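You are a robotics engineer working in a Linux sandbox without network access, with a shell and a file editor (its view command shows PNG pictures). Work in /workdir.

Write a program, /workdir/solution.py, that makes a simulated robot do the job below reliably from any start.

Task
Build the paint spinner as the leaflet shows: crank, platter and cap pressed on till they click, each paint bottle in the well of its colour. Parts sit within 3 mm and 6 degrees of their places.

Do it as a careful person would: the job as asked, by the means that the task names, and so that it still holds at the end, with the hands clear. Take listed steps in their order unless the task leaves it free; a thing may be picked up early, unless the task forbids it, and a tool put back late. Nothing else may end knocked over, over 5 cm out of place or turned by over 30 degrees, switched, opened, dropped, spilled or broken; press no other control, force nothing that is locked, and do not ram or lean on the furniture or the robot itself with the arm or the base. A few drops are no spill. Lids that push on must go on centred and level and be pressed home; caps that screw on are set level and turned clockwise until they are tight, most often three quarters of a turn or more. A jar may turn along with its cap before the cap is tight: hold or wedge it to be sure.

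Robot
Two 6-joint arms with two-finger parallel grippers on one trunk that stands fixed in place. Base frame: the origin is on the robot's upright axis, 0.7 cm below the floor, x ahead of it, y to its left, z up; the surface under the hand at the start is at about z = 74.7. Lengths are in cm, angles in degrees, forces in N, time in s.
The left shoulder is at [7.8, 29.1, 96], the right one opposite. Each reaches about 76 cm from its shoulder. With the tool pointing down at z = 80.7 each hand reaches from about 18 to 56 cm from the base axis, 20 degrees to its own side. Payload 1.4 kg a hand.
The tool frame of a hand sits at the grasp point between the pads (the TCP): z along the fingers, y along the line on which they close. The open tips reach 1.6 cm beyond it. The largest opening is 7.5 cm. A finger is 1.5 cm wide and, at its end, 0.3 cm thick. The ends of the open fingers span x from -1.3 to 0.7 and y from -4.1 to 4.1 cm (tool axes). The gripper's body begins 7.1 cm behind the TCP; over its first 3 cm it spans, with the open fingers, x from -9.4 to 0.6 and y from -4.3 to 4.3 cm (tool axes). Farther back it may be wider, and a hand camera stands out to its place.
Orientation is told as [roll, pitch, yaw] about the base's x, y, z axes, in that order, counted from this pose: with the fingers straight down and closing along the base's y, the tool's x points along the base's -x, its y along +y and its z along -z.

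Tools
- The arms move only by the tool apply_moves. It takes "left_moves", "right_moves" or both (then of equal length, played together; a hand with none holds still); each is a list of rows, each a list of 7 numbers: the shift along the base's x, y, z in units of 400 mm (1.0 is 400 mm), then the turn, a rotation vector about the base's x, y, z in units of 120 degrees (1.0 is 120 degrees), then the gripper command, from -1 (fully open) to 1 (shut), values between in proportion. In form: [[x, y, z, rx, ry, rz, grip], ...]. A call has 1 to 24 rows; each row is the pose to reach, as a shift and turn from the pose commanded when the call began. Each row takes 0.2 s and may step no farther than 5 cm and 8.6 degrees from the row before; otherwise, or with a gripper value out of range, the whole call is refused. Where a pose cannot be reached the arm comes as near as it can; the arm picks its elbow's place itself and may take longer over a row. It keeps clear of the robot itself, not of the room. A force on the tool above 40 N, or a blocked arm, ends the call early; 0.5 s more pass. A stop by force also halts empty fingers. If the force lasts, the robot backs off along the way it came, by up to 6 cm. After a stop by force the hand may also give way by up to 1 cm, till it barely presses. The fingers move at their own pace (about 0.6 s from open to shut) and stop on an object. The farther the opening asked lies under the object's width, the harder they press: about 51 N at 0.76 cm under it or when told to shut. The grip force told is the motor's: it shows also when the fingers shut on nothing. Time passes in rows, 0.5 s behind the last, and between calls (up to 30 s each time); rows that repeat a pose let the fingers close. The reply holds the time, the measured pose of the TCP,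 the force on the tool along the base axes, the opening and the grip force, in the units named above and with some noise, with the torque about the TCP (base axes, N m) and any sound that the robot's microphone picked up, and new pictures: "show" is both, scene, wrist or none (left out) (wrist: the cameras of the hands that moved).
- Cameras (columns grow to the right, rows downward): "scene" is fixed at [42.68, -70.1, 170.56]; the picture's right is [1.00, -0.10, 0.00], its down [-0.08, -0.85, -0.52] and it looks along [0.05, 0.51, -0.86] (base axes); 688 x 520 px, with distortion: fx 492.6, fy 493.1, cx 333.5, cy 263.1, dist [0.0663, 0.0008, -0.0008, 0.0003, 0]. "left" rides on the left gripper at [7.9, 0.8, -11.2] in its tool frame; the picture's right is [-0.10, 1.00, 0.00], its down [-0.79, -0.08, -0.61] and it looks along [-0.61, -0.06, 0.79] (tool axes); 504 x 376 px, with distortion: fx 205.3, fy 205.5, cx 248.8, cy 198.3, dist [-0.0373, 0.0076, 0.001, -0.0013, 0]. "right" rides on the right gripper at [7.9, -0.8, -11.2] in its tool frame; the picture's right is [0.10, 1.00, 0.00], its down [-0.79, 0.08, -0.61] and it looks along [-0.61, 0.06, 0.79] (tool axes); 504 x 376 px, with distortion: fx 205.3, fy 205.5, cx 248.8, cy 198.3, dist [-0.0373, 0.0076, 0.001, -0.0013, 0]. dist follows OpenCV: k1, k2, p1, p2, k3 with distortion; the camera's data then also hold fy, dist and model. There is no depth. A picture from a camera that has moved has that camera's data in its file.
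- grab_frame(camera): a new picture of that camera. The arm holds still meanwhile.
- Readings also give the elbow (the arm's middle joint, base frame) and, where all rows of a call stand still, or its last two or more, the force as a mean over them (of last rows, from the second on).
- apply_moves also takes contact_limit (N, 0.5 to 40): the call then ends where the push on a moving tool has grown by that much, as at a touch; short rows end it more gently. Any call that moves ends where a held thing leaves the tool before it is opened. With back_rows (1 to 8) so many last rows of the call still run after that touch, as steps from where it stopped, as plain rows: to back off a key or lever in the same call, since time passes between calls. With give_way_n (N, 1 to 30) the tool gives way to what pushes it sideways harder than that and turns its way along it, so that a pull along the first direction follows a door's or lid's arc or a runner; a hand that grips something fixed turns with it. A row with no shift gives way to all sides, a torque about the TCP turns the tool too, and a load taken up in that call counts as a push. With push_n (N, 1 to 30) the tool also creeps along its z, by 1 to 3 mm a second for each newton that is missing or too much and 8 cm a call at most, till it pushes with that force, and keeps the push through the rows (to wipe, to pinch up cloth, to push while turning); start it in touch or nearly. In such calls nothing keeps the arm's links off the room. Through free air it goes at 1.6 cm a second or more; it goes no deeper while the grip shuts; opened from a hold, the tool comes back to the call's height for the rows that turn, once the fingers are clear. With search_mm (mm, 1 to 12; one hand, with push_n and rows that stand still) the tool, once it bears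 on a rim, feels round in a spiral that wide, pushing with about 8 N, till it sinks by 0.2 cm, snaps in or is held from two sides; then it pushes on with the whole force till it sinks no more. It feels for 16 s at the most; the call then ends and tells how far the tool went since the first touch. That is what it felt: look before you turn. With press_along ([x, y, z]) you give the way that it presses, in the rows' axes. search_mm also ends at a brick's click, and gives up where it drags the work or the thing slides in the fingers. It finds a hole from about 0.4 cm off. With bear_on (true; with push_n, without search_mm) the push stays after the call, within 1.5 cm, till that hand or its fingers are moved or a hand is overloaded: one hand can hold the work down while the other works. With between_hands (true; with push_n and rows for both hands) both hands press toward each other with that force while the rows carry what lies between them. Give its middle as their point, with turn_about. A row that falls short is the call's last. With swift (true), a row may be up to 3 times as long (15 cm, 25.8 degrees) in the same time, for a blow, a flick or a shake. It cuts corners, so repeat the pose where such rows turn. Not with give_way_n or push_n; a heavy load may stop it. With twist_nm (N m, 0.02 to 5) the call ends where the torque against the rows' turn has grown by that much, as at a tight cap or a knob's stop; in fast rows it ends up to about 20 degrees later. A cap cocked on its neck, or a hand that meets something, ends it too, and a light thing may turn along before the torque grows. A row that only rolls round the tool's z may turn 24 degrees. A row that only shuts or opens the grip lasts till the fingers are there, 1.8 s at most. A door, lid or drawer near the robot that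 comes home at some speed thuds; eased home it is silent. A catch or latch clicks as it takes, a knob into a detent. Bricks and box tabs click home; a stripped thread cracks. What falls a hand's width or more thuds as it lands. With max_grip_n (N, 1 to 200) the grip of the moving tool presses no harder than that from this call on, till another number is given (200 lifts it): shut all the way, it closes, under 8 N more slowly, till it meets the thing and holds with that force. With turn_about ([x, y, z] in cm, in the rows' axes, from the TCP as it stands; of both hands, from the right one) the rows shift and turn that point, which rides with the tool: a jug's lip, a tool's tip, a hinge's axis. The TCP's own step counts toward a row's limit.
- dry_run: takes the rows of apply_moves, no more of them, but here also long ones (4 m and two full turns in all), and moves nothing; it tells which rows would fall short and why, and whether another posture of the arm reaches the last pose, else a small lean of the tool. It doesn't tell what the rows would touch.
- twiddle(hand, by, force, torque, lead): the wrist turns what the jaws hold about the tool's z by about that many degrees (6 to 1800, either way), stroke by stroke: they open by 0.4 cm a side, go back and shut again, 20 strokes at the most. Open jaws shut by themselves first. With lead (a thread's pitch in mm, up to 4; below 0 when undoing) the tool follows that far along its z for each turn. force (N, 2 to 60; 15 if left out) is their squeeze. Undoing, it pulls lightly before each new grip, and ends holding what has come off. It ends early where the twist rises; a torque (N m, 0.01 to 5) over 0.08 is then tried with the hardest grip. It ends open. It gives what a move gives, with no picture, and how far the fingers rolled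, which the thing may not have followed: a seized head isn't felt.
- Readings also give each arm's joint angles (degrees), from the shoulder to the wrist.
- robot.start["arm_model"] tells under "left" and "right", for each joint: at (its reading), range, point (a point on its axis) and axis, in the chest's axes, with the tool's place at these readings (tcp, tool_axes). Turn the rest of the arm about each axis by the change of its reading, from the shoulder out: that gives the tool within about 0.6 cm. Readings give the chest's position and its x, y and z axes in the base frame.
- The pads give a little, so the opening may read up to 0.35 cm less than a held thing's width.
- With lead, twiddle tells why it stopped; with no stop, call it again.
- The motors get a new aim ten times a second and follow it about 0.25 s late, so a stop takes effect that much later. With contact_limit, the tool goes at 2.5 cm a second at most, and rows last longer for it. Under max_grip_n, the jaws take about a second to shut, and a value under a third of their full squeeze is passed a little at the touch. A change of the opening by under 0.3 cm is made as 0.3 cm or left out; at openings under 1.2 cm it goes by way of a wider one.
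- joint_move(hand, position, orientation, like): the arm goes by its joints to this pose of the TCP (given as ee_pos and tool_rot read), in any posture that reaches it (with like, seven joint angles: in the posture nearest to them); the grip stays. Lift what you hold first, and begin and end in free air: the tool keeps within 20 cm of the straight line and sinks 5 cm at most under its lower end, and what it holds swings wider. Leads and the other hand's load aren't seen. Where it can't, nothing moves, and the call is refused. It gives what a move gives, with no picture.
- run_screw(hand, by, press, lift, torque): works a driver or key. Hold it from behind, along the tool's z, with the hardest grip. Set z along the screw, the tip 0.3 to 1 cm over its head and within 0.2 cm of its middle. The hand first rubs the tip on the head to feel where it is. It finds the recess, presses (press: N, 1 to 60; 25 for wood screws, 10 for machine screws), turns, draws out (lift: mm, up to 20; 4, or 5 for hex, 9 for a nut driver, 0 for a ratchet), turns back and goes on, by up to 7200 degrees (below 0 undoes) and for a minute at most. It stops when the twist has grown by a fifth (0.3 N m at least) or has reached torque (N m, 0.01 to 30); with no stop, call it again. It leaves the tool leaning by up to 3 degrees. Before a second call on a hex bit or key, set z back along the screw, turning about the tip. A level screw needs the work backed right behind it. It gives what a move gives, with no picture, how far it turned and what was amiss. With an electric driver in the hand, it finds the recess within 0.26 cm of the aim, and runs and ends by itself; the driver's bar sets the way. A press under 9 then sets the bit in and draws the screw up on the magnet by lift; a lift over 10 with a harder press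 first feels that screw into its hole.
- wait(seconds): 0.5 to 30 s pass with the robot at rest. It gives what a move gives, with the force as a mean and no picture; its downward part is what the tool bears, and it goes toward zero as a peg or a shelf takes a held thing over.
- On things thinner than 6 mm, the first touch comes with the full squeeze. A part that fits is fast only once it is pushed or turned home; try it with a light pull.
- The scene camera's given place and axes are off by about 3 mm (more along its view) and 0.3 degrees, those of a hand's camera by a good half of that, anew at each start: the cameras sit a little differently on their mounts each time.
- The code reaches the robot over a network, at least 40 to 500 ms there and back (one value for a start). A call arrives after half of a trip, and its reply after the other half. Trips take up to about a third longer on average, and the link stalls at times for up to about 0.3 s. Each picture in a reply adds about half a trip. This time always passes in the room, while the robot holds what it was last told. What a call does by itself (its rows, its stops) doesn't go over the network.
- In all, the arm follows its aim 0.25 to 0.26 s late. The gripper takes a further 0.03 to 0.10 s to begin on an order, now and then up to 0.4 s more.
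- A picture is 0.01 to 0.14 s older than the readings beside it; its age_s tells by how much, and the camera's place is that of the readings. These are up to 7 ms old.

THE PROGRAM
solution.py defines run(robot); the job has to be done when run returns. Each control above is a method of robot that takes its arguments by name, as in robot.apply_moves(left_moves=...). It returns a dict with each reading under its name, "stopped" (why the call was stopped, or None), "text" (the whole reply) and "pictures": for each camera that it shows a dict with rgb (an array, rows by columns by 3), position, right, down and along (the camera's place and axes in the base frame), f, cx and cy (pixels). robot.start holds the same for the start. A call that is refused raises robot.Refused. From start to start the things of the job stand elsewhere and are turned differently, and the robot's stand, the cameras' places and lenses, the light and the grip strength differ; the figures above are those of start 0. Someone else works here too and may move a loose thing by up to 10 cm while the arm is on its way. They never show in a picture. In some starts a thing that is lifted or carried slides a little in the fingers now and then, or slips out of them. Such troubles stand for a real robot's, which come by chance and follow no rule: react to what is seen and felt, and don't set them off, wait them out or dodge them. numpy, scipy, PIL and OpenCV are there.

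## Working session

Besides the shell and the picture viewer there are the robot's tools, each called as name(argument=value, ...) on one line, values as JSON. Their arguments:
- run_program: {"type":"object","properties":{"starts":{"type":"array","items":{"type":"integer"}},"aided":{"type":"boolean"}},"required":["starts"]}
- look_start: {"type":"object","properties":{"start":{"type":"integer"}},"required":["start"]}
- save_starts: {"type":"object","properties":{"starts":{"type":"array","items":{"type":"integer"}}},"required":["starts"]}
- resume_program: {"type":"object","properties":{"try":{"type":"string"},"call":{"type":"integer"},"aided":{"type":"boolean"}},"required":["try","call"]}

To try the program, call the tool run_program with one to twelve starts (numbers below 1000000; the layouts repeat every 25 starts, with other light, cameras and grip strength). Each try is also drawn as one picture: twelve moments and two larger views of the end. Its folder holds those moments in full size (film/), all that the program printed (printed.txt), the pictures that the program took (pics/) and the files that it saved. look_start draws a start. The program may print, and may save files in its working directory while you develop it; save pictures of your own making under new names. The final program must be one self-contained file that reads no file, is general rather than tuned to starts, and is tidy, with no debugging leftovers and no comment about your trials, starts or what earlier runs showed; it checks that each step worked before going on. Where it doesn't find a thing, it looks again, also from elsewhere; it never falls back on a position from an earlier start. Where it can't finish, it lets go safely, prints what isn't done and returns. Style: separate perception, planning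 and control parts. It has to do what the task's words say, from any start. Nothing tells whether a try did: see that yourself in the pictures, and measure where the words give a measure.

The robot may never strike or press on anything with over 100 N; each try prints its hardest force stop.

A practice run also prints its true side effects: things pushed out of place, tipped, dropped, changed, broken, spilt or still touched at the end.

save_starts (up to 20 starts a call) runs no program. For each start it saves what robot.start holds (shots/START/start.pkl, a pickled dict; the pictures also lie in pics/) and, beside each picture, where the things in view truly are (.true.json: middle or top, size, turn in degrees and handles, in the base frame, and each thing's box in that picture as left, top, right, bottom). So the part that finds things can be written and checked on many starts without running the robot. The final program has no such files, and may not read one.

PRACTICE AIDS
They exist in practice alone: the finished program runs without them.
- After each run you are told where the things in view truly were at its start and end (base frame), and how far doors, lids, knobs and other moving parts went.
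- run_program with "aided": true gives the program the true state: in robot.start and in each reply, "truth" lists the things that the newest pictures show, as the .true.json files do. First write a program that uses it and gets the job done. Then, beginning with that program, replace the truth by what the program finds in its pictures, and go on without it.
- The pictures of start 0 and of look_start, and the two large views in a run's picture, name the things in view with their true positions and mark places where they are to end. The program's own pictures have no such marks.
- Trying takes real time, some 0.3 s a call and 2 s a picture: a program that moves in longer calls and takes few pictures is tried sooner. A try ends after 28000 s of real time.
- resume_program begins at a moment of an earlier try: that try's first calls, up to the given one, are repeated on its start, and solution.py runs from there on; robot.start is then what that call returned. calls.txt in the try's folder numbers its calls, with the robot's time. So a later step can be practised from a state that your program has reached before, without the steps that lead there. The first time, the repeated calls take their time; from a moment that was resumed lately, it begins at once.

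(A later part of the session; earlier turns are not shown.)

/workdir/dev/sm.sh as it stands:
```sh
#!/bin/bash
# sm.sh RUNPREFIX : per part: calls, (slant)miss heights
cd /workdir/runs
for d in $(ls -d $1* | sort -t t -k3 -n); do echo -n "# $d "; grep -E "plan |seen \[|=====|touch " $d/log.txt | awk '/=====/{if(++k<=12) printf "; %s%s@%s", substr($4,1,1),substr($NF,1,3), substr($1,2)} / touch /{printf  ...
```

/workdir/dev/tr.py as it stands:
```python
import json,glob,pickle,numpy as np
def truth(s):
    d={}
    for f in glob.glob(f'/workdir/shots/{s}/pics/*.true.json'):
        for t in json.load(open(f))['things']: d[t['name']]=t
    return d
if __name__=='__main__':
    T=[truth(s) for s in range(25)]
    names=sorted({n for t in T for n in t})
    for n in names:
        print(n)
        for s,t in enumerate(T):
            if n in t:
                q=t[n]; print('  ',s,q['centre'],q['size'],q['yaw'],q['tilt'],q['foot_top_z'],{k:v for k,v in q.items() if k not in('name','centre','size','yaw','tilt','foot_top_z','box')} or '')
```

```bash
cd /workdir && cat src/h_control.py src/i_task.py
```

```text
# =====================================================================
# Control: one arm, in true (calibrated) poses
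# =====================================================================

class Trouble(Exception):
    """A step did not work."""


class Link:
    """The robot, its latest readings, and how many parts it has heard click home and not pop out again."""

    def __init__(self, robot):
        self.robot, self.readings = robot, dict(robot.start)
        self.tints = {camera: [] for camera in (*HANDS, "scene")}
        self.clicks = 0

    def _call(self, control, **arguments):
        try:
            reply = control(**arguments)
        except self.robot.Refused as refusal:
            raise Trouble(f"a call was refused: {refusal}") from refusal
        DEV.reply(arguments.get('camera', arguments), reply)  #DEV
        heard = str(reply.get("heard"))
        self.clicks += heard.count("snap") + heard.count("click") - heard.count("pop")
        return reply

    def move(self, **arguments):
        reply = self._call(self.robot.apply_moves, **arguments)
        self.readings.update(reply)
        return reply

    def picture(self, camera):
        return Picture(self._call(self.robot.grab_frame, camera=camera)["pictures"][camera], self.tints[camera])


class Arm:
    def __init__(self, link, hand):
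        self.link, self.hand = link, hand
        first = link.picture(hand)
        self.model = ArmModel(hand, inv(self.reading) @ first.told)
        self.command, self.opening = self.reading, FULL_OPENING
        self.parked = self.dropped = False

    def read(self, name):
        return self.link.readings[f"{self.hand}_{name}"]

    @property
    def reading(self):
        turn = Rotation.from_euler("xyz", self.read("tool_rot"), degrees=True).as_matrix()
        return pose(turn @ DOWN, self.read("ee_pos"))

    @property
    def joints(self):
        return solve_joints(self.hand, self.reading)[0]

    @property
    def tool(self):
        return self.model.tool_at(self.joints)

    @property
    def gap(self):
        return self.read("finger_gap")

    @property
    def springy(self):
        """A hand that slants gives way at the wrist as soon as it presses down."""
        return slant(self.tool) > 33

    def picture(self):
        picture, tool = self.link.picture(self.hand), self.tool
        picture.camera = tool @ self.model.mount
        picture.hand = [(fingers_shape(self.gap), tool), (PALM, tool)]
        return picture

    def _play(self, aims, **options):
        """Sends commanded poses as rows; tells whether they all ran without a stop."""
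        grip = float(np.clip(1 - 2 * self.opening / FULL_OPENING, -1, 1))
        for first in range(0, len(aims), 24):
            chunk = aims[first:first + 24]
            steps = [difference(self.command, aim) for aim in chunk]
            rows = [[*map(float, shift / 40), *map(float, turn / 120), grip] for shift, turn in steps]
            stopped = self.link.move(**{f"{self.hand}_moves": rows}, **options)["stopped"]
            if stopped or "push_n" in options:
                last = min([self.command] + chunk, key=lambda aim: stride(aim, self.reading, 1.0))
                self.command = pose(last[:3, :3], self.reading[:3, 3])
                if "left the tool" in str(stopped):
                    self.dropped, self.opening = True, self.gap
                    raise Trouble(f"a part slipped out of the {self.hand} hand")
                return not stopped
            self.command = chunk[-1]
        return True

    def follow(self, path, pace=4.0, **options):
        """Goes through joint postures at a pace in cm a row, gently at both ends."""
        aims = [self.command] + [arm_points(self.hand, q)[2] for q in path]
        marks = np.cumsum([0] + [stride(a, b, pace) + 1e-9 for a, b in zip(aims, aims[1:])])
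        steps = np.ones(math.ceil(marks[-1]))
        steps = np.concatenate([[0.3, 0.65], steps[1:], [0.65, 0.3]]) if len(steps) > 1 else steps
        stations = np.interp(np.cumsum(steps) / steps.sum() * marks[-1], marks, np.arange(len(aims)))
        index = np.minimum(stations.astype(int), len(aims) - 2)
        return self._play([blend(aims[k], aims[k + 1], at - k) for k, at in zip(index, stations)], **options)

    def glide(self, goal, pace=1.5, **options):
        """Goes to a tool pose on a straight line."""
        start = self.tool
        count = math.ceil(stride(start, goal, 1.5) + 1e-6)
        path = [nearest_joints(self.model, blend(start, goal, (k + 1) / count)) for k in range(count)]
        return self.follow(path, pace, **options)

    def trim(self):
        """In free air: takes the lag of the joints into the estimate of the commanded pose."""
        self.command = blend(self.command, self.reading, 1.0 if stride(self.command, self.reading, 0.5) > 1 else 0.5)

    def settle(self, goal, tolerance, tries=3):
        """Goes to a tool pose in free air, and corrects what the soft joints leave over; gives the distance left."""
        goal = self.model.tool_at(nearest_joints(self.model, goal))
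        for _ in range(tries):
            shift, turn = difference(self.tool, goal)
            if norm(shift) < tolerance and norm(turn) < 0.5 + 3 * tolerance:
                break
            self.glide(goal)
            self.trim()
        return norm(difference(self.tool, goal)[0])

    def feel_way(self, goal):
        """Goes to a tool pose unless something is in the way; friction alone can stop it for a moment."""
        stalls = 0
        while stalls < 2:
            left = stride(self.tool, goal, 0.3)
            if self.glide(goal, contact_limit=10 + 4 * stalls):
                return True
            stalls += stride(self.tool, goal, 0.3) > left - 1
        return stride(self.tool, goal, 0.4) < 1

    def press(self, force, rows, **options):
        self._play([self.command] * rows, **downward(force), **options)

    def sink(self, depth, force=3):
        """Goes down till the tool bears lightly on something or the wrist gives, or by about a depth."""
        start, most_rows = self.tool, 4
        floor, before = start[2, 3] - depth, math.inf
        while floor < self.tool[2, 3] < before - 0.12 and angle_between(start[:3, 2], self.tool[:3, 2]) < 2.5:
            before = self.tool[2, 3]
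            self.press(force, int(np.clip((before - floor) / 0.25, 4, most_rows)))
            most_rows = 6 if self.springy else 20

    def push(self, force, rows=2, **options):
        """Presses straight down, then eases off."""
        self.press(force, rows, **options)
        for _ in range(4):
            if self.read("ft_force")[2] < 5:
                break
            self.press(1, 6)

    def wipe(self, strokes):
        """Slides the fingertips to and fro as long as they bear well, then lifts and opens them."""
        start, springy = self.tool, self.springy
        for stroke in strokes:
            if angle_between(start[:3, 2], self.tool[:3, 2]) > 6 or self.tool[2, 3] < start[2, 3] - 0.45:
                break
            goal = pose(start[:3, :3], self.tool[:3, 3] + stroke)
            if springy:
                self.glide(shifted(goal, -EZ * 0.3), 0.3)
            else:
                self.glide(goal, 0.2, **downward(2))
            DEV.note('wipe', stroke, *difference(start, self.tool))  #DEV
        self.settle(pose(start[:3, :3], self.tool[:3, 3] + EZ * 3.5), 0.6)
        self.set_opening(FULL_OPENING)

    def set_opening(self, opening, **options):
        if self.opening != min(opening, FULL_OPENING):
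            self.opening = min(opening, FULL_OPENING)
            self._play([self.command] * 3, **options)


def downward(force):
    return {"push_n": force, "press_along": [0, 0, -1]}


def stride(a, b, pace):
    """How many rows lie between two poses at a pace in cm a row."""
    shift, turn = difference(a, b)
    return max(norm(shift) / pace, norm(turn) / min(7.5, 3 + 3 * pace))


# =====================================================================
# Control: moving about and looking
# =====================================================================

class Load:
    """A part in a hand: where it was taken, and its pose in the tool frame."""

    def __init__(self, arm, name, source):
        self.arm, self.name, self.source, self.seen = arm, name, source, False
        self.doubt = 0.0  # how much lower than believed it may hang
        self.held, self.gap, self.job = inv(arm.tool) @ source, arm.gap, JOBS[name]
        arm.dropped = False

    @property
    def place(self):
        return self.arm.tool @ self.held

    @property
    def lost(self):
        return self.arm.dropped or self.arm.gap < 0.3 * self.gap

    def tool_for(self, place):
        return place @ inv(self.held)


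# Views of the base for calibrating an arm: place along the base, distance, turn and lean.
CALIBRATION_VIEWS = ((0, 32, 0, 10), (-5, 24, 50, 20), (4, 22, 25, 45), (0, 22, 0, 0), (-4, 22, -25, 40), (5, 24, -50, 15))
# Views for checking a mounted part: distance, turn and lean.
CHECK_VIEWS = ((18, 0, 20), (20, 40, 20), (20, -40, 20), (26, 20, 10))


class Bench:
    """Both arms and what they know of the table."""

    def __init__(self, robot):
        self.link, self.scene = Link(robot), Scene()
        self.arms = [Arm(self.link, hand) for hand in HANDS]
        self.models = [arm.model for arm in self.arms]
        self.load, self.area = None, None

    def arms_near(self, point):
        return sorted(self.arms, key=lambda arm: norm(arm.model.outward(point)))

    def check_load(self):
        if self.load and self.load.lost:
            raise Trouble(f"the {self.load.name} slipped out of the hand")

    def travel(self, arm, goal):
        for other in self.arms:
            if other is not arm:
                self.park(other)
        self._go(arm, goal)

    def _go(self, arm, goal):
        arm.parked, points, without = False, hand_points(arm.gap), ()
        if self.load and self.load.arm is arm:
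            own = KINDS[self.load.name].shape.points
            points, without = np.concatenate([points, apply(self.load.held, own[::len(own) // 150 + 1])]), (self.load.name,)
        for _ in range(3):
            done = arm.follow(plan_path(self.scene, arm.model, arm.tool, goal, points, *without), 3.0 if without else 4.0)
            arm.trim()
            self.check_load()
            if done:
                return
        raise Trouble(f"the {arm.hand} arm is blocked")

    def park(self, arm):
        if not arm.parked:
            self._go(arm, arm.model.tool_at(PARKED[arm.hand]))
            arm.parked = True

    def tour(self, arm, turn=0.0):
        pictures = []
        for goal in survey_poses(arm.model, self.scene.table, turn):
            self.travel(arm, goal)
            pictures.append(arm.picture())
        return pictures

    def look_at(self, arm, target, distance, turn=0.0, lean=10.0):
        goal = look_pose(arm.model, target, distance, turn, lean, self.scene.table + CRUISE_HEIGHT + 2.5)
        if goal is not None:
            self.travel(arm, goal)
        return arm.picture()

    def _spot_base(self, arm):
        """Finds the base roughly, with an arm that is not yet calibrated."""
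        for target in ((50, 5), (50, -10), (50, 20), (62, 5), (38, 5)):
            if self.scene.find(BASE, [self.look_at(arm, vec(*target, self.scene.table), 40)], tilt=4.0):
                self.scene.loose[BASE] = levelled(self.scene.loose[BASE], self.scene.table)
                return
        if not self.scene.find(BASE, [self.link.picture("scene")]):
            raise Trouble("the base is not in sight")

    def _sight_base(self, arm, tolerance):
        """Fits the arm's errors to views of the base; gives the sightings if they agree."""
        base, sightings, pictures = self.scene.loose[BASE], [], []
        for along, *way in CALIBRATION_VIEWS:
            pictures.append(self.look_at(arm, apply(base, (along, 0, DECK)), *way))
            view = self.scene.view(pictures[-1], BASE)
            fit = fit_thing(view, BASE, base, (1, 1, 1, 4, 4, 4), (30, 20, 12, 7, 4, 3, 2)[bool(sightings):],
                            pose(None, arm.tool[:3, 3]))
            DEV.fit('calib', view, BASE, fit)  #DEV
            if fit.good(0.55, 120):
                sightings.append((arm.joints, base @ inv(fit.place) @ view.camera, fit.covariance))
                fit_errors(arm.model, sightings)
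        fit_mount(arm.model, pictures)
        return sightings if len(sightings) >= 4 and fit_errors(arm.model, sightings).max() < tolerance else None

    def calibrate(self, arm, first):
        for attempt in range(4):
            arm.model.errors[:] = 0
            if first or attempt:
                self._spot_base(arm)
            sightings = self._sight_base(arm, 5 + 4 * attempt)
            if sightings:
                if first or attempt:
                    self.scene.loose[BASE] = settle_frame(arm.model, sightings, self.scene.loose[BASE], first)
                    self.scene.table = self.scene.loose[BASE][2, 3]
                DEV.note('errors', arm.hand, arm.model.errors, DEV.err(BASE, self.scene.loose[BASE]))  #DEV
                return
        raise Trouble(f"the {arm.hand} arm's views of the base do not agree")

    def survey(self):
        pictures = []
        for arm in self.arms:
            self.calibrate(arm, not pictures)
            pictures += self.tour(arm)
        DEV.dump('survey', (self.scene.table, self.scene.loose, [(p.data, p.camera, p.hand[0][1]) for p in pictures], self.link.tints, DEV.truth))  #DEV
        for name in (*PARTS, *BOARDS):
            if not self.scene.find(name, pictures) and name in PARTS and len(pictures) <= 8:
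                pictures += [picture for arm in self.arms[::-1] for picture in self.tour(arm, 18)]
                self.scene.find(name, pictures)
            DEV.compare(name, self.scene.place(name))  #DEV
        self.area = kit_area(self.scene)

    def seek(self, name):
        """Looks for a lost thing: where it last was, then all over the table."""
        last = self.scene.loose.get(name)
        arms = self.arms if last is None else self.arms_near(last[:3, 3])
        for turn in (0, 40, -40) if last is not None else ():
            target = vec(*last[:2, 3], min(last[2, 3], self.scene.table + 5))
            if self.scene.refresh(name, self.look_at(arms[0], target, 30, turn)):
                return
        for turn in (0, 18):
            for arm in arms:
                if self.scene.find(name, self.tour(arm, turn) + [self.link.picture("scene")]):
                    return
        raise Trouble(f"the {name} is not in sight")

    def spot(self, name, picture):
        """Brings the pose of a thing and its neighbours up to date; tells whether this picture did it."""
        if not self.scene.refresh(name, picture):
            self.seek(name)
            return False
        self.scene.refresh_around(name, picture)
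        return True

    def sight_base(self, picture):
        """Fits the base in a close picture; tells whether it is where it was."""
        scene, tool = self.scene, picture.hand[0][1]
        (shape, view), expected = scene.assembly(picture), levelled(scene.loose[BASE], scene.table)
        for reaches in ((9, 5, 3, 2), (18, 12, 7, 4, 2, 2)):
            fit = fit_outline([view], shape, expected, pose(None, tool[:3, 3]), (0.4, 0.4, 0.2, 0.4, 0.4, 1.0), reaches)
            DEV.fit('base', view, BASE, fit)  #DEV
            if fit.good(0.55, 50) or fit.good(0.9, 30):
                scene.loose[BASE] = fit.place
                return True
        return False

    def sight_load(self, picture):
        """Checks that the part is still held, and how."""
        self.check_load()
        if not self.load.job.edge_on:
            self._fit_load(picture)
        self.scene.loose[self.load.name], self.load.seen = self.load.place, True

    def _fit_load(self, picture):
        """Fits the held part in a picture; it counts as having slid only where that fits clearly better."""
        load, best = self.load, None
        view, pivot = self.scene.view(picture, load.name), load.arm.tool @ pose(None, EZ * 0.8)
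        for slack, reaches in ((0.05, (3, 2)), (0.8, (9, 5, 3, 2)), (3.0, (24, 16, 10, 6, 4, 2, 2)))[not load.seen:]:
            fit = fit_thing(view, load.name, load.place, vec(0.3, 0.15, 0.3, 3, 6, 4) * slack, reaches, pivot)
            DEV.fit(f'held{slack}', view, load.name, fit)  #DEV
            if best is None or fit.good(load.job.outlined, 30) and fit.support - best.support > 0.05 + 0.6 * (1 - fit.support):
                best = fit
            if best.support > 0.9:
                break
        if best.support < 0.35 and (not load.seen or best.count >= 30):
            load.doubt = 4.0
            raise Trouble(f"the {load.name} is not seen in the hand")
        if best.good(load.job.outlined, 30):
            if stride(load.place, best.place, 0.15) > 1: DEV.note('   held change', *difference(load.held, inv(load.arm.tool) @ best.place))  #DEV
            load.held = inv(load.arm.tool) @ best.place

    def seek_base(self, arm, picture):
        """Finds the base after it has been moved."""
        if not self.scene.find(BASE, [picture]):
            self.scene.find(BASE, [self.look_at(arm, self.scene.place(BASE)[:3, 3], 38)])

    def sight_mounted(self, name, leeway):
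        """Fits a part on the base, from where the hand is or else from other places; tells whether it is on its seat."""
        scene, expected = self.scene, self.scene.mounted[name]
        for way in (None, *CHECK_VIEWS)[JOBS[name].edge_on:]:
            target = scene.place(name)[:3, 3]
            arm = min(self.arms_near(target), key=lambda each: each.parked and way is None)
            picture = self.look_at(arm, target, *way) if way else arm.picture()
            if not self.sight_base(picture):
                if way:
                    self.seek_base(arm, picture)
                continue
            if name == PLATTER:  # its shadow in the guard hides its outline
                fill, seen = scene.view(picture, name).fill(KINDS[name].shape, scene.place(name))
                DEV.note('platter fill', fill, seen)  #DEV
                if fill > 0.6 and seen > 0.3:
                    return True
                continue
            for spin in sorted(range(-180, 180, 15), key=abs) if name == CRANK else [0]:
                place = scene.track(name, picture, scene.place(BASE) @ expected @ spun(spin))
                if place is not None:
                    place = inv(scene.place(BASE)) @ place
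                    DEV.note('ON BASE', place[:3, 3] - SEATS[name], angle_between(place[:3, 2], EZ), heading(place[:3, 0]), DEV.rel(name))  #DEV
                    miss, scene.mounted[name] = place[:3, 3] - SEATS[name], place
                    if norm(miss[:2]) < 0.6 and abs(miss[2]) < 0.5 * leeway and angle_between(place[:3, 2], EZ) < 6 * leeway:
                        return True
                    break
        return False
```

```bash
cd /workdir && cat src/j_build.py src/z_dev.py; grep -n "def hand_points" -B22 -A22 src/c_model.py
```

```text
# =====================================================================
# Control: taking, carrying and putting down
# =====================================================================

class Handler(Bench):
    def __init__(self, robot):
        super().__init__(robot)
        self.tried = []

    def touch(self, name, point, tilts=(0,), shifts=(0,)):
        """Sets the shut fingertips lightly on a point of a thing, with room for the shifts; gives the arm."""
        tools = touch_poses(point, tilts)
        choice = best_touch(self.scene, self.models, name, tools, shifts)
        if choice is None:
            raise Trouble(f"the {name} is out of reach")
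        arm, tool, before = self.arms[choice[0]], tools[choice[1]], self.scene.place(name)
        DEV.note('touch', name, arm.hand, slant(tool), arm.model.joints_for(tool))  #DEV
        arm.set_opening(FULL_OPENING)
        self.travel(arm, shifted(tool, EZ * 3.5))
        picture = arm.picture()
        seen = self.sight_base(picture) if name in self.scene.mounted else self.spot(name, picture)
        shift = apply(self.scene.place(name) @ inv(before), point) - point if name in self.scene.mounted else \
            self.scene.place(name)[:3, 3] - before[:3, 3]
        if not seen or norm(shift) > 2:
            raise Trouble(f"the {name} is not where it was")
        arm.settle(shifted(tool, shift + EZ * 3), 0.5)
        arm.set_opening(0, max_grip_n=200)
        if not arm.feel_way(shifted(tool, shift + EZ * 0.8)):
            arm.settle(shifted(arm.tool, EZ * 3.5), 0.6)
            raise Trouble(f"something is in the way over the {name}")
        arm.settle(shifted(tool, shift + EZ * 0.6), 0.15, 4)
        arm.sink(1.3, 2)
        return arm

    def draw_in(self, name):
        """Slides a thing on which no grip is to be had toward the nearer shoulder."""
        place = self.scene.place(name)
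        outward = self.arms_near(place[:3, 3])[0].model.outward(place[:3, 3])
        way = -unit(outward) if norm(outward) > 38 else unit(outward)
        point = drag_point(self.scene, name, way)
        if point is None:
            raise Trouble(f"no grip on the {name} is in reach")
        self.touch(name, point, (-60, -55, -50, -40, 0, 40, 50, 55, 60)).wipe([way * 3.5] * 2)

    def approach(self, name):
        """Brings an open hand over the part, and plans the carry from a close look."""
        planner, arm, fresh = TransferPlanner(self.scene, self.models, name, self.area, self.tried), None, False
        for attempt in range(9):
            plan = planner.plan(arm and arm.tool)
            if plan is None:
                if fresh:
                    self.draw_in(name)
                target = self.scene.place(name)[:3, 3]
                picture = self.look_at(self.arms_near(target)[0], target, 22, (30, -30, 0)[attempt % 3])
                self.scene.find(name, [picture])
                arm, fresh = None, self.spot(name, picture)
                continue
            DEV.note('plan', name, plan.model.hand, plan.cost, 'slant', angle_between(plan.take[:3, 2], -EZ), plan.model.joints_for(plan.take)[0].round(), plan.grip.point, plan.grip.opening, None if plan.rest is None else plan.rest[:3, 3])  #DEV
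            arm, hover = self.arms[self.models.index(plan.model)], JOBS[name].hover(plan.take, HOVER)
            if fresh and stride(arm.tool, arm.model.tool_at(nearest_joints(arm.model, hover)), 1.0) < 2:
                return arm, plan
            arm.set_opening(FULL_OPENING)
            self.travel(arm, hover)
            fresh = self.spot(name, arm.picture())
        raise Trouble(f"no steady grip on the {name} is to be had")

    def take(self, name):
        arm, plan = self.approach(name)
        job = JOBS[name]
        self.tried.append(plan)
        arm.set_opening(plan.grip.opening)
        arm.settle(job.hover(plan.take, 4.5), 0.3)
        way_in = [job.hover(plan.take, 0.0 if job.standoff else 1.8), plan.take]
        for goal in way_in:
            if not (arm.feel_way(goal) and arm.settle(goal, 0.15) < 0.6):
                self.withdraw(arm, job)
                raise Trouble(f"the hand did not get to the {name}")
        arm.set_opening(0, max_grip_n=job.squeeze)
        if not max(plan.grip.width - 0.6, 0.015) < arm.gap < plan.grip.width + 0.4:
            arm.set_opening(max(plan.grip.opening, arm.gap + 0.6))
            self.withdraw(arm, job)
            raise Trouble(f"the fingers did not close on the {name}")
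        self.load = Load(arm, name, self.scene.loose[name] if KINDS[name].period else plan.source)
        self.scene.handled.add(name)
        arm.settle(shifted(arm.tool, EZ * 3), 0.5)
        self.sight_load(arm.picture())
        return plan

    def withdraw(self, arm, job):
        start = arm.tool
        if job.standoff:
            arm.glide(job.hover(start, 0.0))
        arm.settle(job.hover(start, 5.0), 0.6)

    def release(self):
        load, self.load = self.load, None
        self.scene.loose[load.name] = load.place
        load.arm.set_opening(max(load.gap, load.arm.gap) + load.job.room)
        self.withdraw(load.arm, load.job)

    def put_down(self, rests):
        """Leaves the held part at the best of some rests, or else where it was taken."""
        load = self.load
        poses = np.array([each for rest in rests for each in variants(load.name, rest)] or [load.source])
        choice = best_pose(self.scene, load.arm.model, load.name, poses, load.held, load.gap, 3.0)
        rest = load.source if choice is None else poses[choice]
        height = 1.2 + load.doubt
        self.travel(load.arm, load.tool_for(shifted(rest, EZ * (height + 0.8))))
        load.arm.settle(load.tool_for(shifted(rest, EZ * height)), 0.2)
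        load.arm.sink(height + 0.7, 2)
        self.release()

    def empty_hand(self):
        """After trouble: puts down what a hand still holds, on the spot if it has only just been lifted."""
        load = self.load
        if load and load.seen and not load.lost:
            with contextlib.suppress(Trouble):
                self.put_down([] if load.name == BRIDGE else rests_for(self.scene, load.name, self.area))
        if self.load and not load.lost:
            with contextlib.suppress(Trouble):
                load.arm.sink(25 if load.seen else 3.3, 2)
        if self.load:
            self.release()


# =====================================================================
# Control: the job, step by step
# =====================================================================

class Builder(Handler):
    def __init__(self, robot):
        super().__init__(robot)
        self.done, self.strokes = set(), 0

    @property
    def all_clicked(self):
        return self.link.clicks >= sum(JOBS[name].snaps for name in self.scene.mounted)

    def miss(self, seat):
        """Where the held part is, from its seat, in the axes of the base."""
        return (inv(self.scene.place(BASE)) @ self.load.place)[:3, 3] - seat[:3, 3]

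    def over(self, seat, offset):
        return self.load.tool_for(self.scene.place(BASE) @ shifted(seat, offset))

    def sight(self, seat):
        """Fits the held part and the base in one picture."""
        picture = self.load.arm.picture()
        if self.miss(seat)[2] > self.load.job.seen_from:
            self.sight_load(picture)
        if not self.sight_base(picture):
            raise Trouble("the base is not where it was")

    def present(self):
        """Carries the held part over its seat, following the base if it has been moved; gives the seat."""
        load, scene, job = self.load, self.scene, self.load.job
        for _ in range(4):
            seats = seat_poses(scene, load.name)
            choice = best_pose(scene, load.arm.model, load.name, scene.place(BASE) @ seats, load.held, load.gap, job.entry + 0.5)
            if choice is None:
                raise Trouble(f"the seat of the {load.name} is out of reach")
            self.travel(load.arm, self.over(seats[choice], EZ * max(job.entry + 2.0, job.seen_from + 0.7)))
            picture = load.arm.picture()
            self.sight_load(picture)
            if self.sight_base(picture):
                return seats[choice]
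            self.seek_base(load.arm, picture)
        raise Trouble("the base is not where it was")

    def lower(self, seat):
        """Lowers the held part onto its seat; where it catches, feels for the hole or lifts and aims anew."""
        load, arm, job = self.load, self.load.arm, self.load.job
        height, aim = job.entry + 0.4, np.zeros(3)
        for attempt in range(14):
            arm.settle(self.over(seat, EZ * max(height + 0.2, job.seen_from + 0.5)), 0.25)
            self.sight(seat)
            arm.settle(self.over(seat, aim + EZ * height), 0.12, 4)
            DEV.note('hover', self.miss(seat), arm.model.joints_for(self.over(seat, aim + EZ * height))[1])  #DEV
            if norm((self.miss(seat) - aim)[:2]) > 0.6 and (attempt or height < job.entry):
                raise Trouble(f"the seat of the {load.name} is out of reach")
            arm.sink(height + 0.5 - job.standoff / 4, min(job.bears, 3))
            self.sight(seat)
            DEV.note('seen', self.miss(seat), DEV.rel(load.name))  #DEV
            if self.miss(seat)[2] > job.drop and job.feels and not arm.springy:
                arm.push(8, search_mm=4)
                self.sight(seat)
                DEV.note('seen', self.miss(seat), DEV.rel(load.name))  #DEV
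            miss = self.miss(seat)
            if miss[2] < job.drop or attempt and load.name in GEARS and 1.3 < miss[2] < job.entry - 1.2:
                return
            height, aim = min(miss[2], job.entry) + 0.4, np.clip((aim - miss) * (0.6, 0.6, 0), -0.2, 0.2)
            aim += spun(137 * attempt)[:3, 0] * job.spread * math.sqrt(attempt)
            if load.name in GEARS[1:] and miss[2] < 1.3:
                seat = seat @ spun(KINDS[load.name].period * 0.17 * (attempt + 1) * (-1) ** attempt)
        raise Trouble(f"the {load.name} does not go onto its seat")

    def insert(self):
        load, scene, clicks = self.load, self.scene, self.link.clicks
        try:
            self.lower(self.present())
            if load.job.snaps and load.job.bears >= 30 and self.link.clicks == clicks and not load.arm.springy:
                load.arm.push(30, 12)
        except Trouble:
            fell_on_seat = load.lost and norm(self.miss(load.job.seat)[:2]) < 1.5
            if not fell_on_seat:
                raise
        self.release()
        on_base = inv(scene.place(BASE)) @ scene.loose.pop(load.name)
        scene.mounted[load.name] = load.job.seat @ spun(heading(on_base[:3, 0]))

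    def verify(self, name):
        """Looks whether a part is on its seat; if not, it counts as loose again."""
        if not self.sight_mounted(name, 2 if JOBS[name].snaps and not self.all_clicked else 1):
            self.scene.loose[name] = self.scene.place(name)
            del self.scene.mounted[name]
            raise Trouble(f"the {name} is not on its seat")

    def press_home(self, name):
        """Presses on a part with the fingertips till it clicks."""
        top = {CRANK: 1.97, PLATTER: 3.6, CAP: 2.7}[name]
        arm = self.touch(name, apply(self.scene.place(BASE) @ JOBS[name].seat, EZ * (top + 0.15)))
        arm.push(30, 14)
        arm.settle(shifted(arm.tool, EZ * 4), 0.6)
        arm.set_opening(FULL_OPENING)
        if not self.all_clicked:
            if name == CAP:
                self.stroke_card()
            raise Trouble(f"the {name} does not click")
        self.verify(name)

    def aim_crank(self):
        """Pushes the crank round till it points as the leaflet shows; a push that falls short makes the next longer."""
        beyond = 3.0
        for _ in range(8):
            before = heading(self.scene.mounted[CRANK][:3, 0])
            sweep = abs(before) > 3.5 and crank_sweep(self.scene, self.models, beyond)
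            if not sweep:
                return
            arm, path = self.arms[sweep[0]], sweep[1]
            if stride(arm.tool, shifted(path[0], EZ * 3.5), 4.0) > 1.5:
                arm.set_opening(FULL_OPENING)
                self.travel(arm, shifted(path[0], EZ * 3.5))
                self.verify(CRANK)
                continue
            arm.set_opening(0, max_grip_n=200)
            arm.settle(shifted(path[0], EZ * 2.5), 0.3)
            if arm.feel_way(path[0]):
                arm.follow([nearest_joints(arm.model, tool) for tool in path], 0.4, contact_limit=18)
                DEV.note('swept', beyond, len(path), *difference(path[0], path[-1]), *difference(path[-1], arm.tool), arm.read('ft_force'), slant(arm.tool), arm.model.joints_for(path[-1]))  #DEV
                self.scene.mounted[CRANK] = pose(None, SEATS[CRANK])
            arm.settle(shifted(arm.tool, EZ * 3.5), 0.6)
            arm.set_opening(FULL_OPENING)
            self.verify(CRANK)
            short = heading(self.scene.mounted[CRANK][:3, 0]) * math.copysign(1, before)
            beyond = min(beyond + short, 30) if short > 0 else 0.0

    def stroke_card(self):
        """Rubs the card out and in with a fingertip; the pin lines its hole up till it drops over the platter's boss."""
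        seat = self.scene.place(BASE) @ JOBS[CARD].seat @ spun((180, -15, 205, 10)[self.strokes % 4])
        self.strokes += 1
        arm = self.touch(CARD, apply(seat, (3.3, 0, 0.15)), shifts=np.outer((1.2, -1.0), seat[:3, 0]))
        arm.wipe(np.outer((2.1, -3.8, 3.8, -3.8, 3.8, -3.8, 1.0), seat[:3, 0]))

    def centre_card(self):
        """A card found within the guard counts as laid; if it is perched on the platter's pin, it is tipped and slid over it."""
        scene, place = self.scene, self.scene.place(CARD)
        way = apply(scene.place(BASE), SEATS[CARD]) - place[:3, 3]
        if norm(way) < 3.5:
            scene.mounted[CARD] = inv(scene.place(BASE)) @ scene.loose.pop(CARD)
            if angle_between(place[:3, 2], EZ) > 6:
                across = unit(way * (1, 1, 0))
                high_side = apply(place @ spun(heading(across @ place[:3, :3])), (3.3, 0, 0.15))
                arm = self.touch(CARD, high_side, shifts=np.outer((0, 1), across - EZ * 2.5))
                arm.sink(2.5, 2)
                arm.wipe([across * 2.0])
                scene.mounted[CARD] = JOBS[CARD].seat

    def seat_card(self):
        """Strokes the card unless it plainly lies flat, and again while it plainly does not."""
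        for most in (0.15, 0.42, 0.42):
            place = inv(JOBS[CARD].seat) @ self.scene.mounted[CARD]
            if norm(place[:2, 3]) + angle_between(place[:3, 2], EZ) / 6 < most:
                return
            self.stroke_card()
            self.verify(CARD)

    def finish(self, name):
        """Checks a part that has been set on its seat, and does what it still needs."""
        self.verify(name)
        if JOBS[name].snaps and not self.all_clicked:
            self.press_home(name)
        if name == CRANK:
            self.aim_crank()
        if name == CARD:
            self.seat_card()

    def mount(self, name):
        self.done.discard(name)
        self.tried.clear()
        trouble, unsure = None, name not in self.scene.loose
        for _ in range(9):
            try:
                if unsure and name not in self.scene.mounted:
                    self.seek(name)
                    if name == CARD:
                        self.centre_card()
                if name not in self.scene.mounted:
                    plan, unsure = self.take(name), False
                    if plan.rest is not None:
                        self.put_down([plan.rest])
                        continue
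                    self.insert()
                self.finish(name)
                self.done.add(name)
                return
            except Trouble as error:
                DEV.note('TROUBLE', error)  #DEV
                trouble, unsure = error, True
                self.empty_hand()
        raise trouble or Trouble(f"no way for the {name} to its seat was found")

    def build(self):
        """Mounts the parts in the leaflet's order, then goes once more over those that are still in view."""
        if not DEV.resume(self): self.survey()  #DEV
        #FINAL self.survey()
        for name in (*JOBS, CRANK, CAP, *BOTTLES):
            if DEV.checkpoint(self, name): continue  #DEV
            self.mount(name)

    def stand_clear(self):
        self.empty_hand()
        for arm in self.arms:
            self.park(arm)


def run(robot):
    DEV.reply('start', robot.start)  #DEV
    builder = Builder(robot)
    for stage in (builder.build, builder.stand_clear):
        try:
            stage()
        except Trouble as trouble:
            print(f"Stopped: {trouble}.")
    missing = [name for name in JOBS if name not in builder.done]
    print(f"Not done: {', '.join(missing)}." if missing else "The paint spinner is built.")
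import pickle, time, os
np.set_printoptions(precision=2, suppress=True, linewidth=200)
class Dev:
    def __init__(s): s.truth={}; s.calls=0; s.t=0; s.n=0; s.f=None; s.t0=time.time(); s.quiet=False
    def note(s,*a):
        if s.quiet: return
        if s.f is None: s.f=open('log.txt','w')
        print(f'[{s.calls} {s.t:.0f}s]',*[f'{x:.2f}' if isinstance(x,(float,np.floating)) else x for x in a],file=s.f,flush=True)
    def reply(s,args,r):
        if args!='start': s.calls+=1
        s.t=r.get('time',s.t)
        if r.get('pictures'):
            for t in r.get('truth',[]): s.truth[t['name']]=t
        if isinstance(args,dict):
            h='left' if 'left_moves' in args else 'right'; o={k:v for k,v in args.items() if not k.endswith('_moves')}
            extra={k:v for k,v in r.items() if not k.startswith(('left_','right_','chest','left joints','right joints')) and k not in('time','text','pictures','truth','stopped','stops so far')}
            if 'push_n' in o or 'max_grip_n' in o or r['stopped'] or extra: s.note('  .',h[0],len(args[h+'_moves']),np.array(args[h+'_moves'][-1][:3])*40,{k:v for k,v in o.items() if k!='press_along'},'F',r[h+'_ft_force'],'gap',r[h+'_finger_gap'],r[h+'_grasp_force'],(r['stopped'] or '').replace('stopped in ','').replace('the force on the tool changed by as much','FORCE')[:90],{k[:150]:str(v)[:200] for k,v in extra.items() if not k.startswith('stopped')} or '')
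    skip=set()
    def checkpoint(s,b,name):
        if name in s.skip: s.skip.discard(name); return True
        s.note('=====',name)
        s.dump(f'cp{s.calls}',(b.scene.table,b.scene.loose,b.scene.mounted,b.area,b.link.tints,[(a.model.errors,a.model.mount,a.command,a.opening,a.parked) for a in b.arms],s.calls,s.n))
        if name==globals().get('STOP'): raise Trouble('dev stop')
    def resume(s,b):
        if 'CP' not in globals(): return False
        import base64
        b.scene.table,b.scene.loose,b.scene.mounted,b.area,b.link.tints,A,s.calls,s.n=pickle.loads(base64.b64decode(CP)); s.calls+=2
        for a,x in zip(b.arms,A): a.model.errors,a.model.mount,a.command,a.opening,a.parked=x
        s.skip=set(b.scene.mounted); b.done=set(s.skip); b.link.clicks=sum(JOBS[n].snaps for n in s.skip)
        return True
    def dump(s,name,x): pickle.dump(x,open(name+'.pkl','wb'))
    def err(s,name,place):
        t=s.truth.get(name)
        if place is None: return 'MISSING'
        tilt=angle_between(place[:3,2],EZ); c=apply(place,KINDS[name].shape.middle)
        if t is None: return f'at {c} tilt {tilt:.1f}'
        return f"err {c-t['centre']} tilt {tilt:.1f}/{t['tilt']} yaw {wrap(heading(place[:3,0])-t['yaw'],KINDS[name].period or 1e-3):.1f}"
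    def compare(s,name,place): s.note('cmp',name,s.err(name,place))
    def rel(s,name):
        if name not in s.truth or BASE not in s.truth: return ''
        b=s.truth[BASE]; t=s.truth[name]; B=pose(rot(EZ*b['yaw']),[*b['centre'][:2],b['foot_top_z'][0]])
        return f"T {apply(inv(B@JOBS[name].seat),[*t['centre'][:2],t['foot_top_z'][0]])} tilt {t['tilt']} yaw {wrap(t['yaw']-b['yaw']):.0f}"
    def fit(s,tag,view,name,fit):
        if s.quiet: return
        s.n+=1; s.note(f'fit#{s.n}',tag,name,fit.support,fit.count,s.err(name,fit.place))
        P=view.picture; k=2; im=cv2.resize(P.rgb[:,:,::-1].astype(np.uint8),None,fx=k,fy=k,interpolation=cv2.INTER_CUBIC)
        pts,n,c=view.outline(KINDS[name].shape,fit.place); px=P.project(apply(view.into@fit.place,pts))
        if len(pts):
            off,cl=view.find_edges(px,n,c,3)
            for q,o,w in zip(px,off,cl):
                cv2.circle(im,tuple(int(v*16) for v in ((q+.5)*k-.5)),16,(0,255,0) if w>.3 and abs(o)<1 else (255,0,255) if w>.3 else (255,255,0),-1,cv2.LINE_AA,4)
        im=np.ascontiguousarray(im[::-1,::-1]); cv2.putText(im,f'{s.n} {tag} {name} {fit.support:.2f}',(5,745),0,1,(0,0,255),2)
        cv2.imwrite(f'fit{s.n:03d}.jpg',im)
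DEV=Dev()
119-
120-# How high above the table a thing's foot is first sought, and how unsure that is.
121-RESTING_HEIGHT = {BASE: (0.0, 0.8), BRIDGE: (2.0, 0.8), CARD: (3.0, 1.0), **{board: (0.0, 0.2) for board in BOARDS}}
122-
123-# A finger's cross sections from root to tip: z, x of the slanted edge, thickness, relief of the inner face.
124-FINGER = np.array([(-7, -9.4, 2.6, 0.3), (-5.5, -9.4, 2.45, 0.27), (-4, -6.5, 1.93, 0.21), (-2, -4.2, 1.12, 0.14),
125-                   (-1, -2.94, 0.712, 0.1), (0.3, -1.9, 0.506, 0.05), (1.6, -0.5, 0.274, 0.0)])
126-FINGER_EDGE, FINGER_TIP, FULL_OPENING = 0.6, 1.6, 7.5
127-
128-
129-def fingers_shape(gap):
130-    def section(side, z, slant, thickness, relief):
131-        edge = FINGER_EDGE + relief / 6
132-        return ring(oblong((edge - slant) / 2, (thickness - relief) / 2,
133-                           ((edge + slant) / 2, side * (gap + thickness + relief) / 2)), z)
134-
135-    return Shape(*[("black", loft([section(side, *row) for row in FINGER])) for side in (1, -1)])
136-
137-
138-PALM = Shape(("black", prism(oblong(5, 3.9, (-4.4, 0)), -14, -6.1)))
139-
140-
141:def hand_points(gap):
142-    """Points on the fingers, the gripper's body, the wrist and the camera, in the tool frame."""
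143-    points = []
144-    for z in (1.6, 0.8, 0, -1, -2, -3.2, -4.4, -5.5):
145-        slant, thickness = (np.interp(z, FINGER[:, 0], FINGER[:, k]) for k in (1, 2))
146-        across = np.linspace(slant, FINGER_EDGE, math.ceil((FINGER_EDGE - slant) / 1.6) + 1)
147-        points += [(x, side * (gap / 2 + thickness), z) for x in across for side in (1, -1)]
148-        points += [(x, side * gap / 2, z) for x in (slant, FINGER_EDGE) for side in (1, -1)]
149-    points += [(x, y, z) for x in np.linspace(-9.4, 0.6, 5) for y in np.linspace(-4.3, 4.3, 5) for z in (-6.2, -8, -10)
150-               if z > -7 or abs(y) > 4 or abs(x + 4.4) > 4]
151-    points += [(x - 4.4, y, z) for x, y in circle(8) * 3.2 for z in (-13, -17, -21, -26)]
152-    points += [(x, y, z) for x in (7.0, 10.2) for y in (-2.1, 0, 2.1) for z in (-10.5, -13.6)]
153-    points += [(x, 0, -12) for x in (2.5, 4.5)]
154-    return np.array(points, float)
```

```bash
cd /workdir && ls; ls runs 2>/dev/null | tail -12; cat dev/lg.sh dev/rs.sh dev/ed.py dev/t_plan.py dev/ov.sh
```

```text
dev
exp
mk.sh
pics
runs
shots
solution.py
src
start0
view
040_start17
041_start60
041_start61
041_start62
041_start63
041_start64
041_start65
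041_start66
041_start75
041_start78
041_start82
042_start65
#!/bin/bash
# lg.sh RUN from to [grep -v pattern]
awk -v a=$2 -v b=$3 '{n=substr($1,2)+0; if(n>=a&&n<=b) print}' /workdir/runs/$1/log.txt | grep -vE "\{\} F .* [0-9.]+ +\{.stops so far|cand|${4:-zzzz}" | sed -E 's/ +/ /g; s/\[ /[/g; s/([^0-9])0\./\1./g; s/spinner //; s/ [0-9]+s\]/]/' | cut -c1-${5:-230}
#!/bin/bash
# rs.sh RUN CALL [extra] : dev build that resumes from checkpoint cpCALL.pkl of RUN
cd /workdir; echo "CP='$(base64 -w0 runs/$1/cp$2.pkl)'" > /tmp/cp.py; cat $3 /dev/null >> /tmp/cp.py; ./mk.sh /tmp/cp.py
def sub(f,a,b):
    f='/workdir/src/'+f if '/' not in f else f
    s=open(f).read(); assert s.count(a)==1,(f,a[:60],s.count(a)); open(f,'w').write(s.replace(a,b))
def cut(f,a,b,new):
    """replace from marker a up to (not including) marker b"""
    f='/workdir/src/'+f if '/' not in f else f
    s=open(f).read(); assert s.count(a)==1,(f,a,s.count(a)); i=s.index(a); j=s.index(b,i+1) if b else len(s); open(f,'w').write(s[:i]+new+s[j:])
import os; os.environ['OPENBLAS_NUM_THREADS']='1'
import sys; sys.path.insert(0,'/workdir/dev')
exec(open('/workdir/solution.py').read())
from tr import truth
DEV.quiet=True
def scene_of(s,flip=0):
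    T=truth(s); sc=Scene(); sc.table=T[BASE]['foot_top_z'][0]
    for n,t in T.items():
        if n not in KINDS: continue
        k=KINDS[n]; st=k.stances[0] if t['tilt']<60 else k.stances[1+flip*(n==CRANK)]
        P=spun(t['yaw'])@st; sc.loose[n]=shifted(P,t['centre']-apply(P,k.shape.middle))
        if t['tilt']<3: sc.loose[n][2,3]=t['foot_top_z'][0]
    return sc
if __name__=='__main__':
  M=[ArmModel(h,pose(None,[7.9,0,-11.2])) for h in HANDS]
  names=eval(sys.argv[1]) if len(sys.argv)>1 else list(JOBS)
  for s in range(25):
    sc=scene_of(s,s%2); o=[]; t0=time.time()
    if len(sys.argv)>2: sc.loose[BASE]=shifted(sc.loose[BASE],eval(sys.argv[2]))
    area=kit_area(sc)
    for n in JOBS:
        if n in sc.loose and n in names:
            p=TransferPlanner(sc,M,n,area).plan()
            o.append('NONE'.ljust(11) if p is None else f"{p.model.hand[0]}{angle_between(p.take[:3,2],-EZ):.0f}{'' if p.rest is None else 'v'} {p.cost:.1f}".ljust(11))
        elif n in names: o.append('-'.ljust(11))
        sc.loose.pop(n,0); sc.mounted[n]=JOBS[n].seat
    print(f'{s:2d}',*o,round(time.time()-t0))
#!/bin/bash
# ov.sh RUNPREFIX : overview of troubles per try
cd /workdir/runs
for d in $(ls -d $1* | sort -t t -k3 -n); do echo "## $d: $(tr '\n' ' ' < $d/printed.txt | cut -c1-200)"
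 ../dev/sm.sh $d | head -1 | cut -d" " -f3-
 grep -E "TROUBLE|heard|leaves|left the|slip|blocked" $d/log.txt | grep -v "'snap'" | sed -E 's/ +/ /g; s/ [0-9]+s\]/]/' | cut -c1-200 | head -${2:-12}
done
```

```bash
cd /workdir && grep -n "=====" runs/041_start65/log.txt | tr '\n' ' '; echo; grep -E "plan (spinner )?cap|attitude|track.*cap|lost.*cap|plan cap" runs/041_start65/log.txt | sed -E 's/ +/ /g' | cut -c1-170 | tail -40; python3 dev/t_plan.py > /tmp/plan_before.txt; cat /tmp/plan_before.txt
```

```text
111:[46 66s] ===== red gear 188:[140 226s] ===== yellow gear 222:[169 267s] ===== blue gear 246:[194 300s] ===== gear bridge 272:[217 333s] ===== orange crank 347:[308 507s] ===== splash guard 377:[338 550s] ===== black platter 402:[366 587s] ===== round card 427:[414 664s] ===== purple cap 567:[535 920s] ===== blue paint bottle 614:[563 961s] ===== yellow paint bottle 653:[587 996s] ===== red paint bottle 694:[610 1039s] ===== orange crank 703:[614 1050s] ===== purple cap 707:[615 1050s] ===== blue paint bottle 711:[616 1050s] ===== yellow paint bottle 715:[617 1050s] ===== red paint bottle 
[416 685s] fit#169 track purple cap 0.97 150 at [42.57 58.26 75.24] tilt 93.1
[416 685s] attitude 3 at [42.55 58.25 75.26] tilt 93.8
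[441 744s] fit#171 track purple cap 0.91 150 at [35.07 23.78 75.05] tilt 101.1
[441 744s] attitude 4 at [35.08 23.8 75.05] tilt 102.1
[443 747s] fit#173 track purple cap 0.99 150 at [35.09 23.78 75.01] tilt 95.0
[443 747s] attitude 4 at [35.09 23.77 75.01] tilt 94.0
[445 750s] fit#175 track purple cap 0.95 150 at [35.1 23.78 75.05] tilt 102.7
[445 750s] attitude 4 at [35.12 23.8 75.04] tilt 102.4
[447 753s] fit#177 track purple cap 0.99 150 at [35.08 23.84 74.98] tilt 95.0
[447 753s] attitude 4 at [35.08 23.83 74.98] tilt 94.3
[449 757s] fit#179 track purple cap 0.97 150 at [35.13 23.81 75.02] tilt 101.5
[449 757s] attitude 4 at [35.12 23.81 75.02] tilt 101.2
[451 760s] fit#181 track purple cap 1.00 150 at [35.06 23.81 74.96] tilt 94.7
[451 760s] attitude 4 at [35.06 23.8 74.99] tilt 94.6
[453 763s] fit#183 track purple cap 0.95 150 at [35.11 23.79 75.04] tilt 101.5
[453 763s] attitude 4 at [35.09 23.76 75.06] tilt 101.2
[455 766s] fit#185 track purple cap 0.99 150 at [35.08 23.76 74.95] tilt 94.7
[455 766s] attitude 4 at [35.08 23.74 74.98] tilt 94.3
[457 770s] fit#187 track purple cap 0.93 150 at [35.05 23.73 75.06] tilt 101.0
[457 770s] attitude 4 at [35.09 23.79 75.03] tilt 101.7
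[459 774s] fit#189 track purple cap 1.00 99 at [35.04 23.91 74.95] tilt 101.3
[459 774s] attitude 4 at [34.91 23.96 75.22] tilt 100.5
[461 794s] fit#190 track purple cap 1.00 150 at [35.04 23.77 74.93] tilt 93.9
[461 794s] attitude 4 at [35.04 23.76 74.95] tilt 93.7
[463 797s] fit#192 track purple cap 0.98 150 at [35.11 23.83 75.05] tilt 99.8
[463 797s] attitude 4 at [35.1 23.81 75.05] tilt 101.8
[465 800s] fit#194 track purple cap 0.99 150 at [35.02 23.78 74.97] tilt 94.2
[465 800s] attitude 4 at [35.02 23.78 74.98] tilt 93.6
[467 803s] fit#196 track purple cap 0.96 150 at [35.04 23.71 75.08] tilt 101.0
[467 803s] attitude 4 at [35.07 23.76 75.06] tilt 101.8
[469 806s] fit#198 track purple cap 1.00 150 at [35.05 23.83 74.97] tilt 94.6
[469 806s] attitude 4 at [35.05 23.81 75. ] tilt 94.4
[490 855s] fit#201 track purple cap 1.00 150 at [38.08 53.21 76.07] tilt 90.0
[490 855s] attitude 4 at [38.12 53.24 76.05] tilt 90.4
[509 886s] fit#203 track purple cap 0.86 138 at [36.22 30.98 77.42] tilt 12.1
[509 886s] attitude 4 at [37.11 30.84 76.17] tilt 1.7
[511 887s] fit#205 track purple cap 1.00 149 at [37.02 30.77 76.23] tilt 2.9
[511 887s] attitude 4 at [37.13 30.78 76.06] tilt 0.6
[535 920s] fit#215 track purple cap 1.00 87 at [49.51 12.16 84.61] tilt 2.9
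[615 1050s] fit#270 track purple cap 0.98 91 at [49.41 12.16 84.83] tilt 5.3
 0 r65v 11.0   r35 0.9     r50 5.4     r20 4.3     r0v 5.5     l16 0.3     l18 0.1     r73 13.6    l18 0.1     r10 0.0     r18 0.1     r25 0.4     37
 1 r30 0.5     r25 0.4     r18 0.1     r25 1.0     r0v 5.3     l16 0.3     l35 0.8     r73 16.4    l10 0.0     r10 0.0     r10 0.0     r25 0.4     28
 2 l25 0.4     r40 1.2     r30 0.5     r25 4.3     r20 2.7     l20 0.3     l25 0.3     r73 10.5    l25 0.4     r10 0.0     r10 0.0     r25 0.4     1
 3 l10 0.0     r30 0.6     r25 0.3     l35 2.9     r30 2.1     l16 0.3     l10 0.0     l73 11.8    l18 0.1     r30 0.5     r10 0.0     l0 0.3      2
 4 r25 0.5     r25 0.4     r30 0.5     r25 0.9     r30 4.6     l20 0.3     l25 0.3     r73 10.6    l25 0.3     r10 0.0     r10 0.0     r25 0.4     1
 5 r18 0.1     r30 0.6     r25 0.3     r15 0.5     r42 6.1     l20 0.3     l18 0.1     r73 10.6    l18 0.2     r10 0.0     r50 2.4     r25 0.4     32
 6 r25 0.4     NONE        r10 0.0     r25 0.9     r0v 6.3     l20 0.3     l18 0.1     r73 10.7    l18 0.1     r30 0.5     r18 0.1     r25 0.4     27
 7 l35 0.8     l10 0.1     r25 0.3     l30 2.0     l40 2.7     l20 0.3     l10 0.0     r73 10.4    l10 0.0     r40 1.2     r10 0.0     r25 0.5     1
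 8 l10 0.0     r45 2.5     r40 1.2     r20v 3.9    r30 2.4     l20 0.3     l18 0.1     l73 11.3    l10 0.0     l10 0.0     l25 0.3     l0 0.3      2
 9 l55v 8.8    r18v 3.1    r40 1.2     r25v 4.0    l30 3.0     l16 0.3     l10 0.0     l73 11.2    l10 0.0     r18 0.1     l10 0.1     l25 0.7     12
10 l25 0.3     r25 0.5     r40 1.2     r30 1.7     r30 3.1     l20 0.3     l25 0.3     r73 10.4    l25 0.3     r10 0.0     r10 0.0     r35v 5.2    13
11 r40 2.1     r35 0.9     r30 0.5     r10v 4.7    r40 3.3     l30 0.7     l18 0.1     l73 10.2    l18 0.1     r10 0.0     r10 0.0     r25 0.4     1
12 r25 0.3     r25 0.6     r30 0.5     r20 1.0     r20 2.5     l16 0.3     l25 0.3     r73 10.9    l25 0.5     r10 0.0     r10 0.0     r25 0.5     1
13 r55v 7.3    r18 0.3     r10 0.0     r20 0.7     r40 2.8     l16 0.3     l25 0.3     l73 11.7    l18 0.2     r18 0.1     r20v 9.0    r45 2.7     22
14 r35 0.9     r40 1.2     r30 0.5     r15 3.7     r30 4.4     l16 0.3     l18 0.1     r73 10.7    l18 0.1     r10 0.0     r25 0.4     r10v 6.0    29
15 r37v 16.5   r25 0.6     r18 0.2     r30 1.1     r35 2.2     l20 0.3     l10 0.0     r73 10.5    l49 9.5     r10 0.0     r10 0.0     r45 2.8     23
16 r30 0.5     r25 0.5     r40 1.2     r30 1.2     r30 3.6     l16 0.3     l10 0.0     l73 13.9    l10 0.2     r10 0.0     r10 0.0     r25 0.4     1
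17 l30 0.5     r35 0.8     r25 0.3     r35 7.1     r30 2.0     l20 0.3     l30 0.5     r73 10.3    l30 0.5     r10 0.0     r10 0.0     r25 0.4     1
18 l40 1.8     r40 2.0     r35 0.8     l25 0.6     r0v 5.3     l20 0.3     l10 0.0     r73 10.9    l10 0.0     l10 0.0     l10 0.1     r25 0.5     37
19 r25 0.3     r25 0.4     r10 0.0     r20 0.6     r20v 5.6    l16 0.3     l10 0.0     l73 11.8    l35 1.2     r10 0.0     r10 0.0     r25 0.4     28
20 l30 0.5     r45 4.3     r40 1.2     r25v 5.7    r25 2.3     l35 1.2     l25 0.3     l73 10.5    l25 0.3     r18 0.1     l45v 5.0    NONE        12
21 l18 0.1     r18 0.5     r18 0.1     r20 0.6     l20 3.2     l16 0.3     l25 0.3     l73 11.7    l18 0.1     r10 0.0     r20v 5.7    r25 0.4     13
22 l18 0.1     r30 0.6     r18 0.1     r30 2.2     r10 4.4     l16 0.3     l18 0.1     r73 10.5    l18 0.2     r22v 10.1   r25 0.3     r35 0.9     37
23 l25 0.3     l30 0.7     r45 2.8     r25v 10.2   r35 5.3     l20 0.3     l25 0.3     l73 10.2    l25 0.3     r50 4.9     r35 0.9     l25 0.7     33
24 r25 0.5     r50 5.1     r25 0.3     r20 0.9     l40 4.1     l20 0.3     l25 0.3     r73 10.8    r25 0.3     r10 0.0     r10 0.0     r25 0.5     35
```

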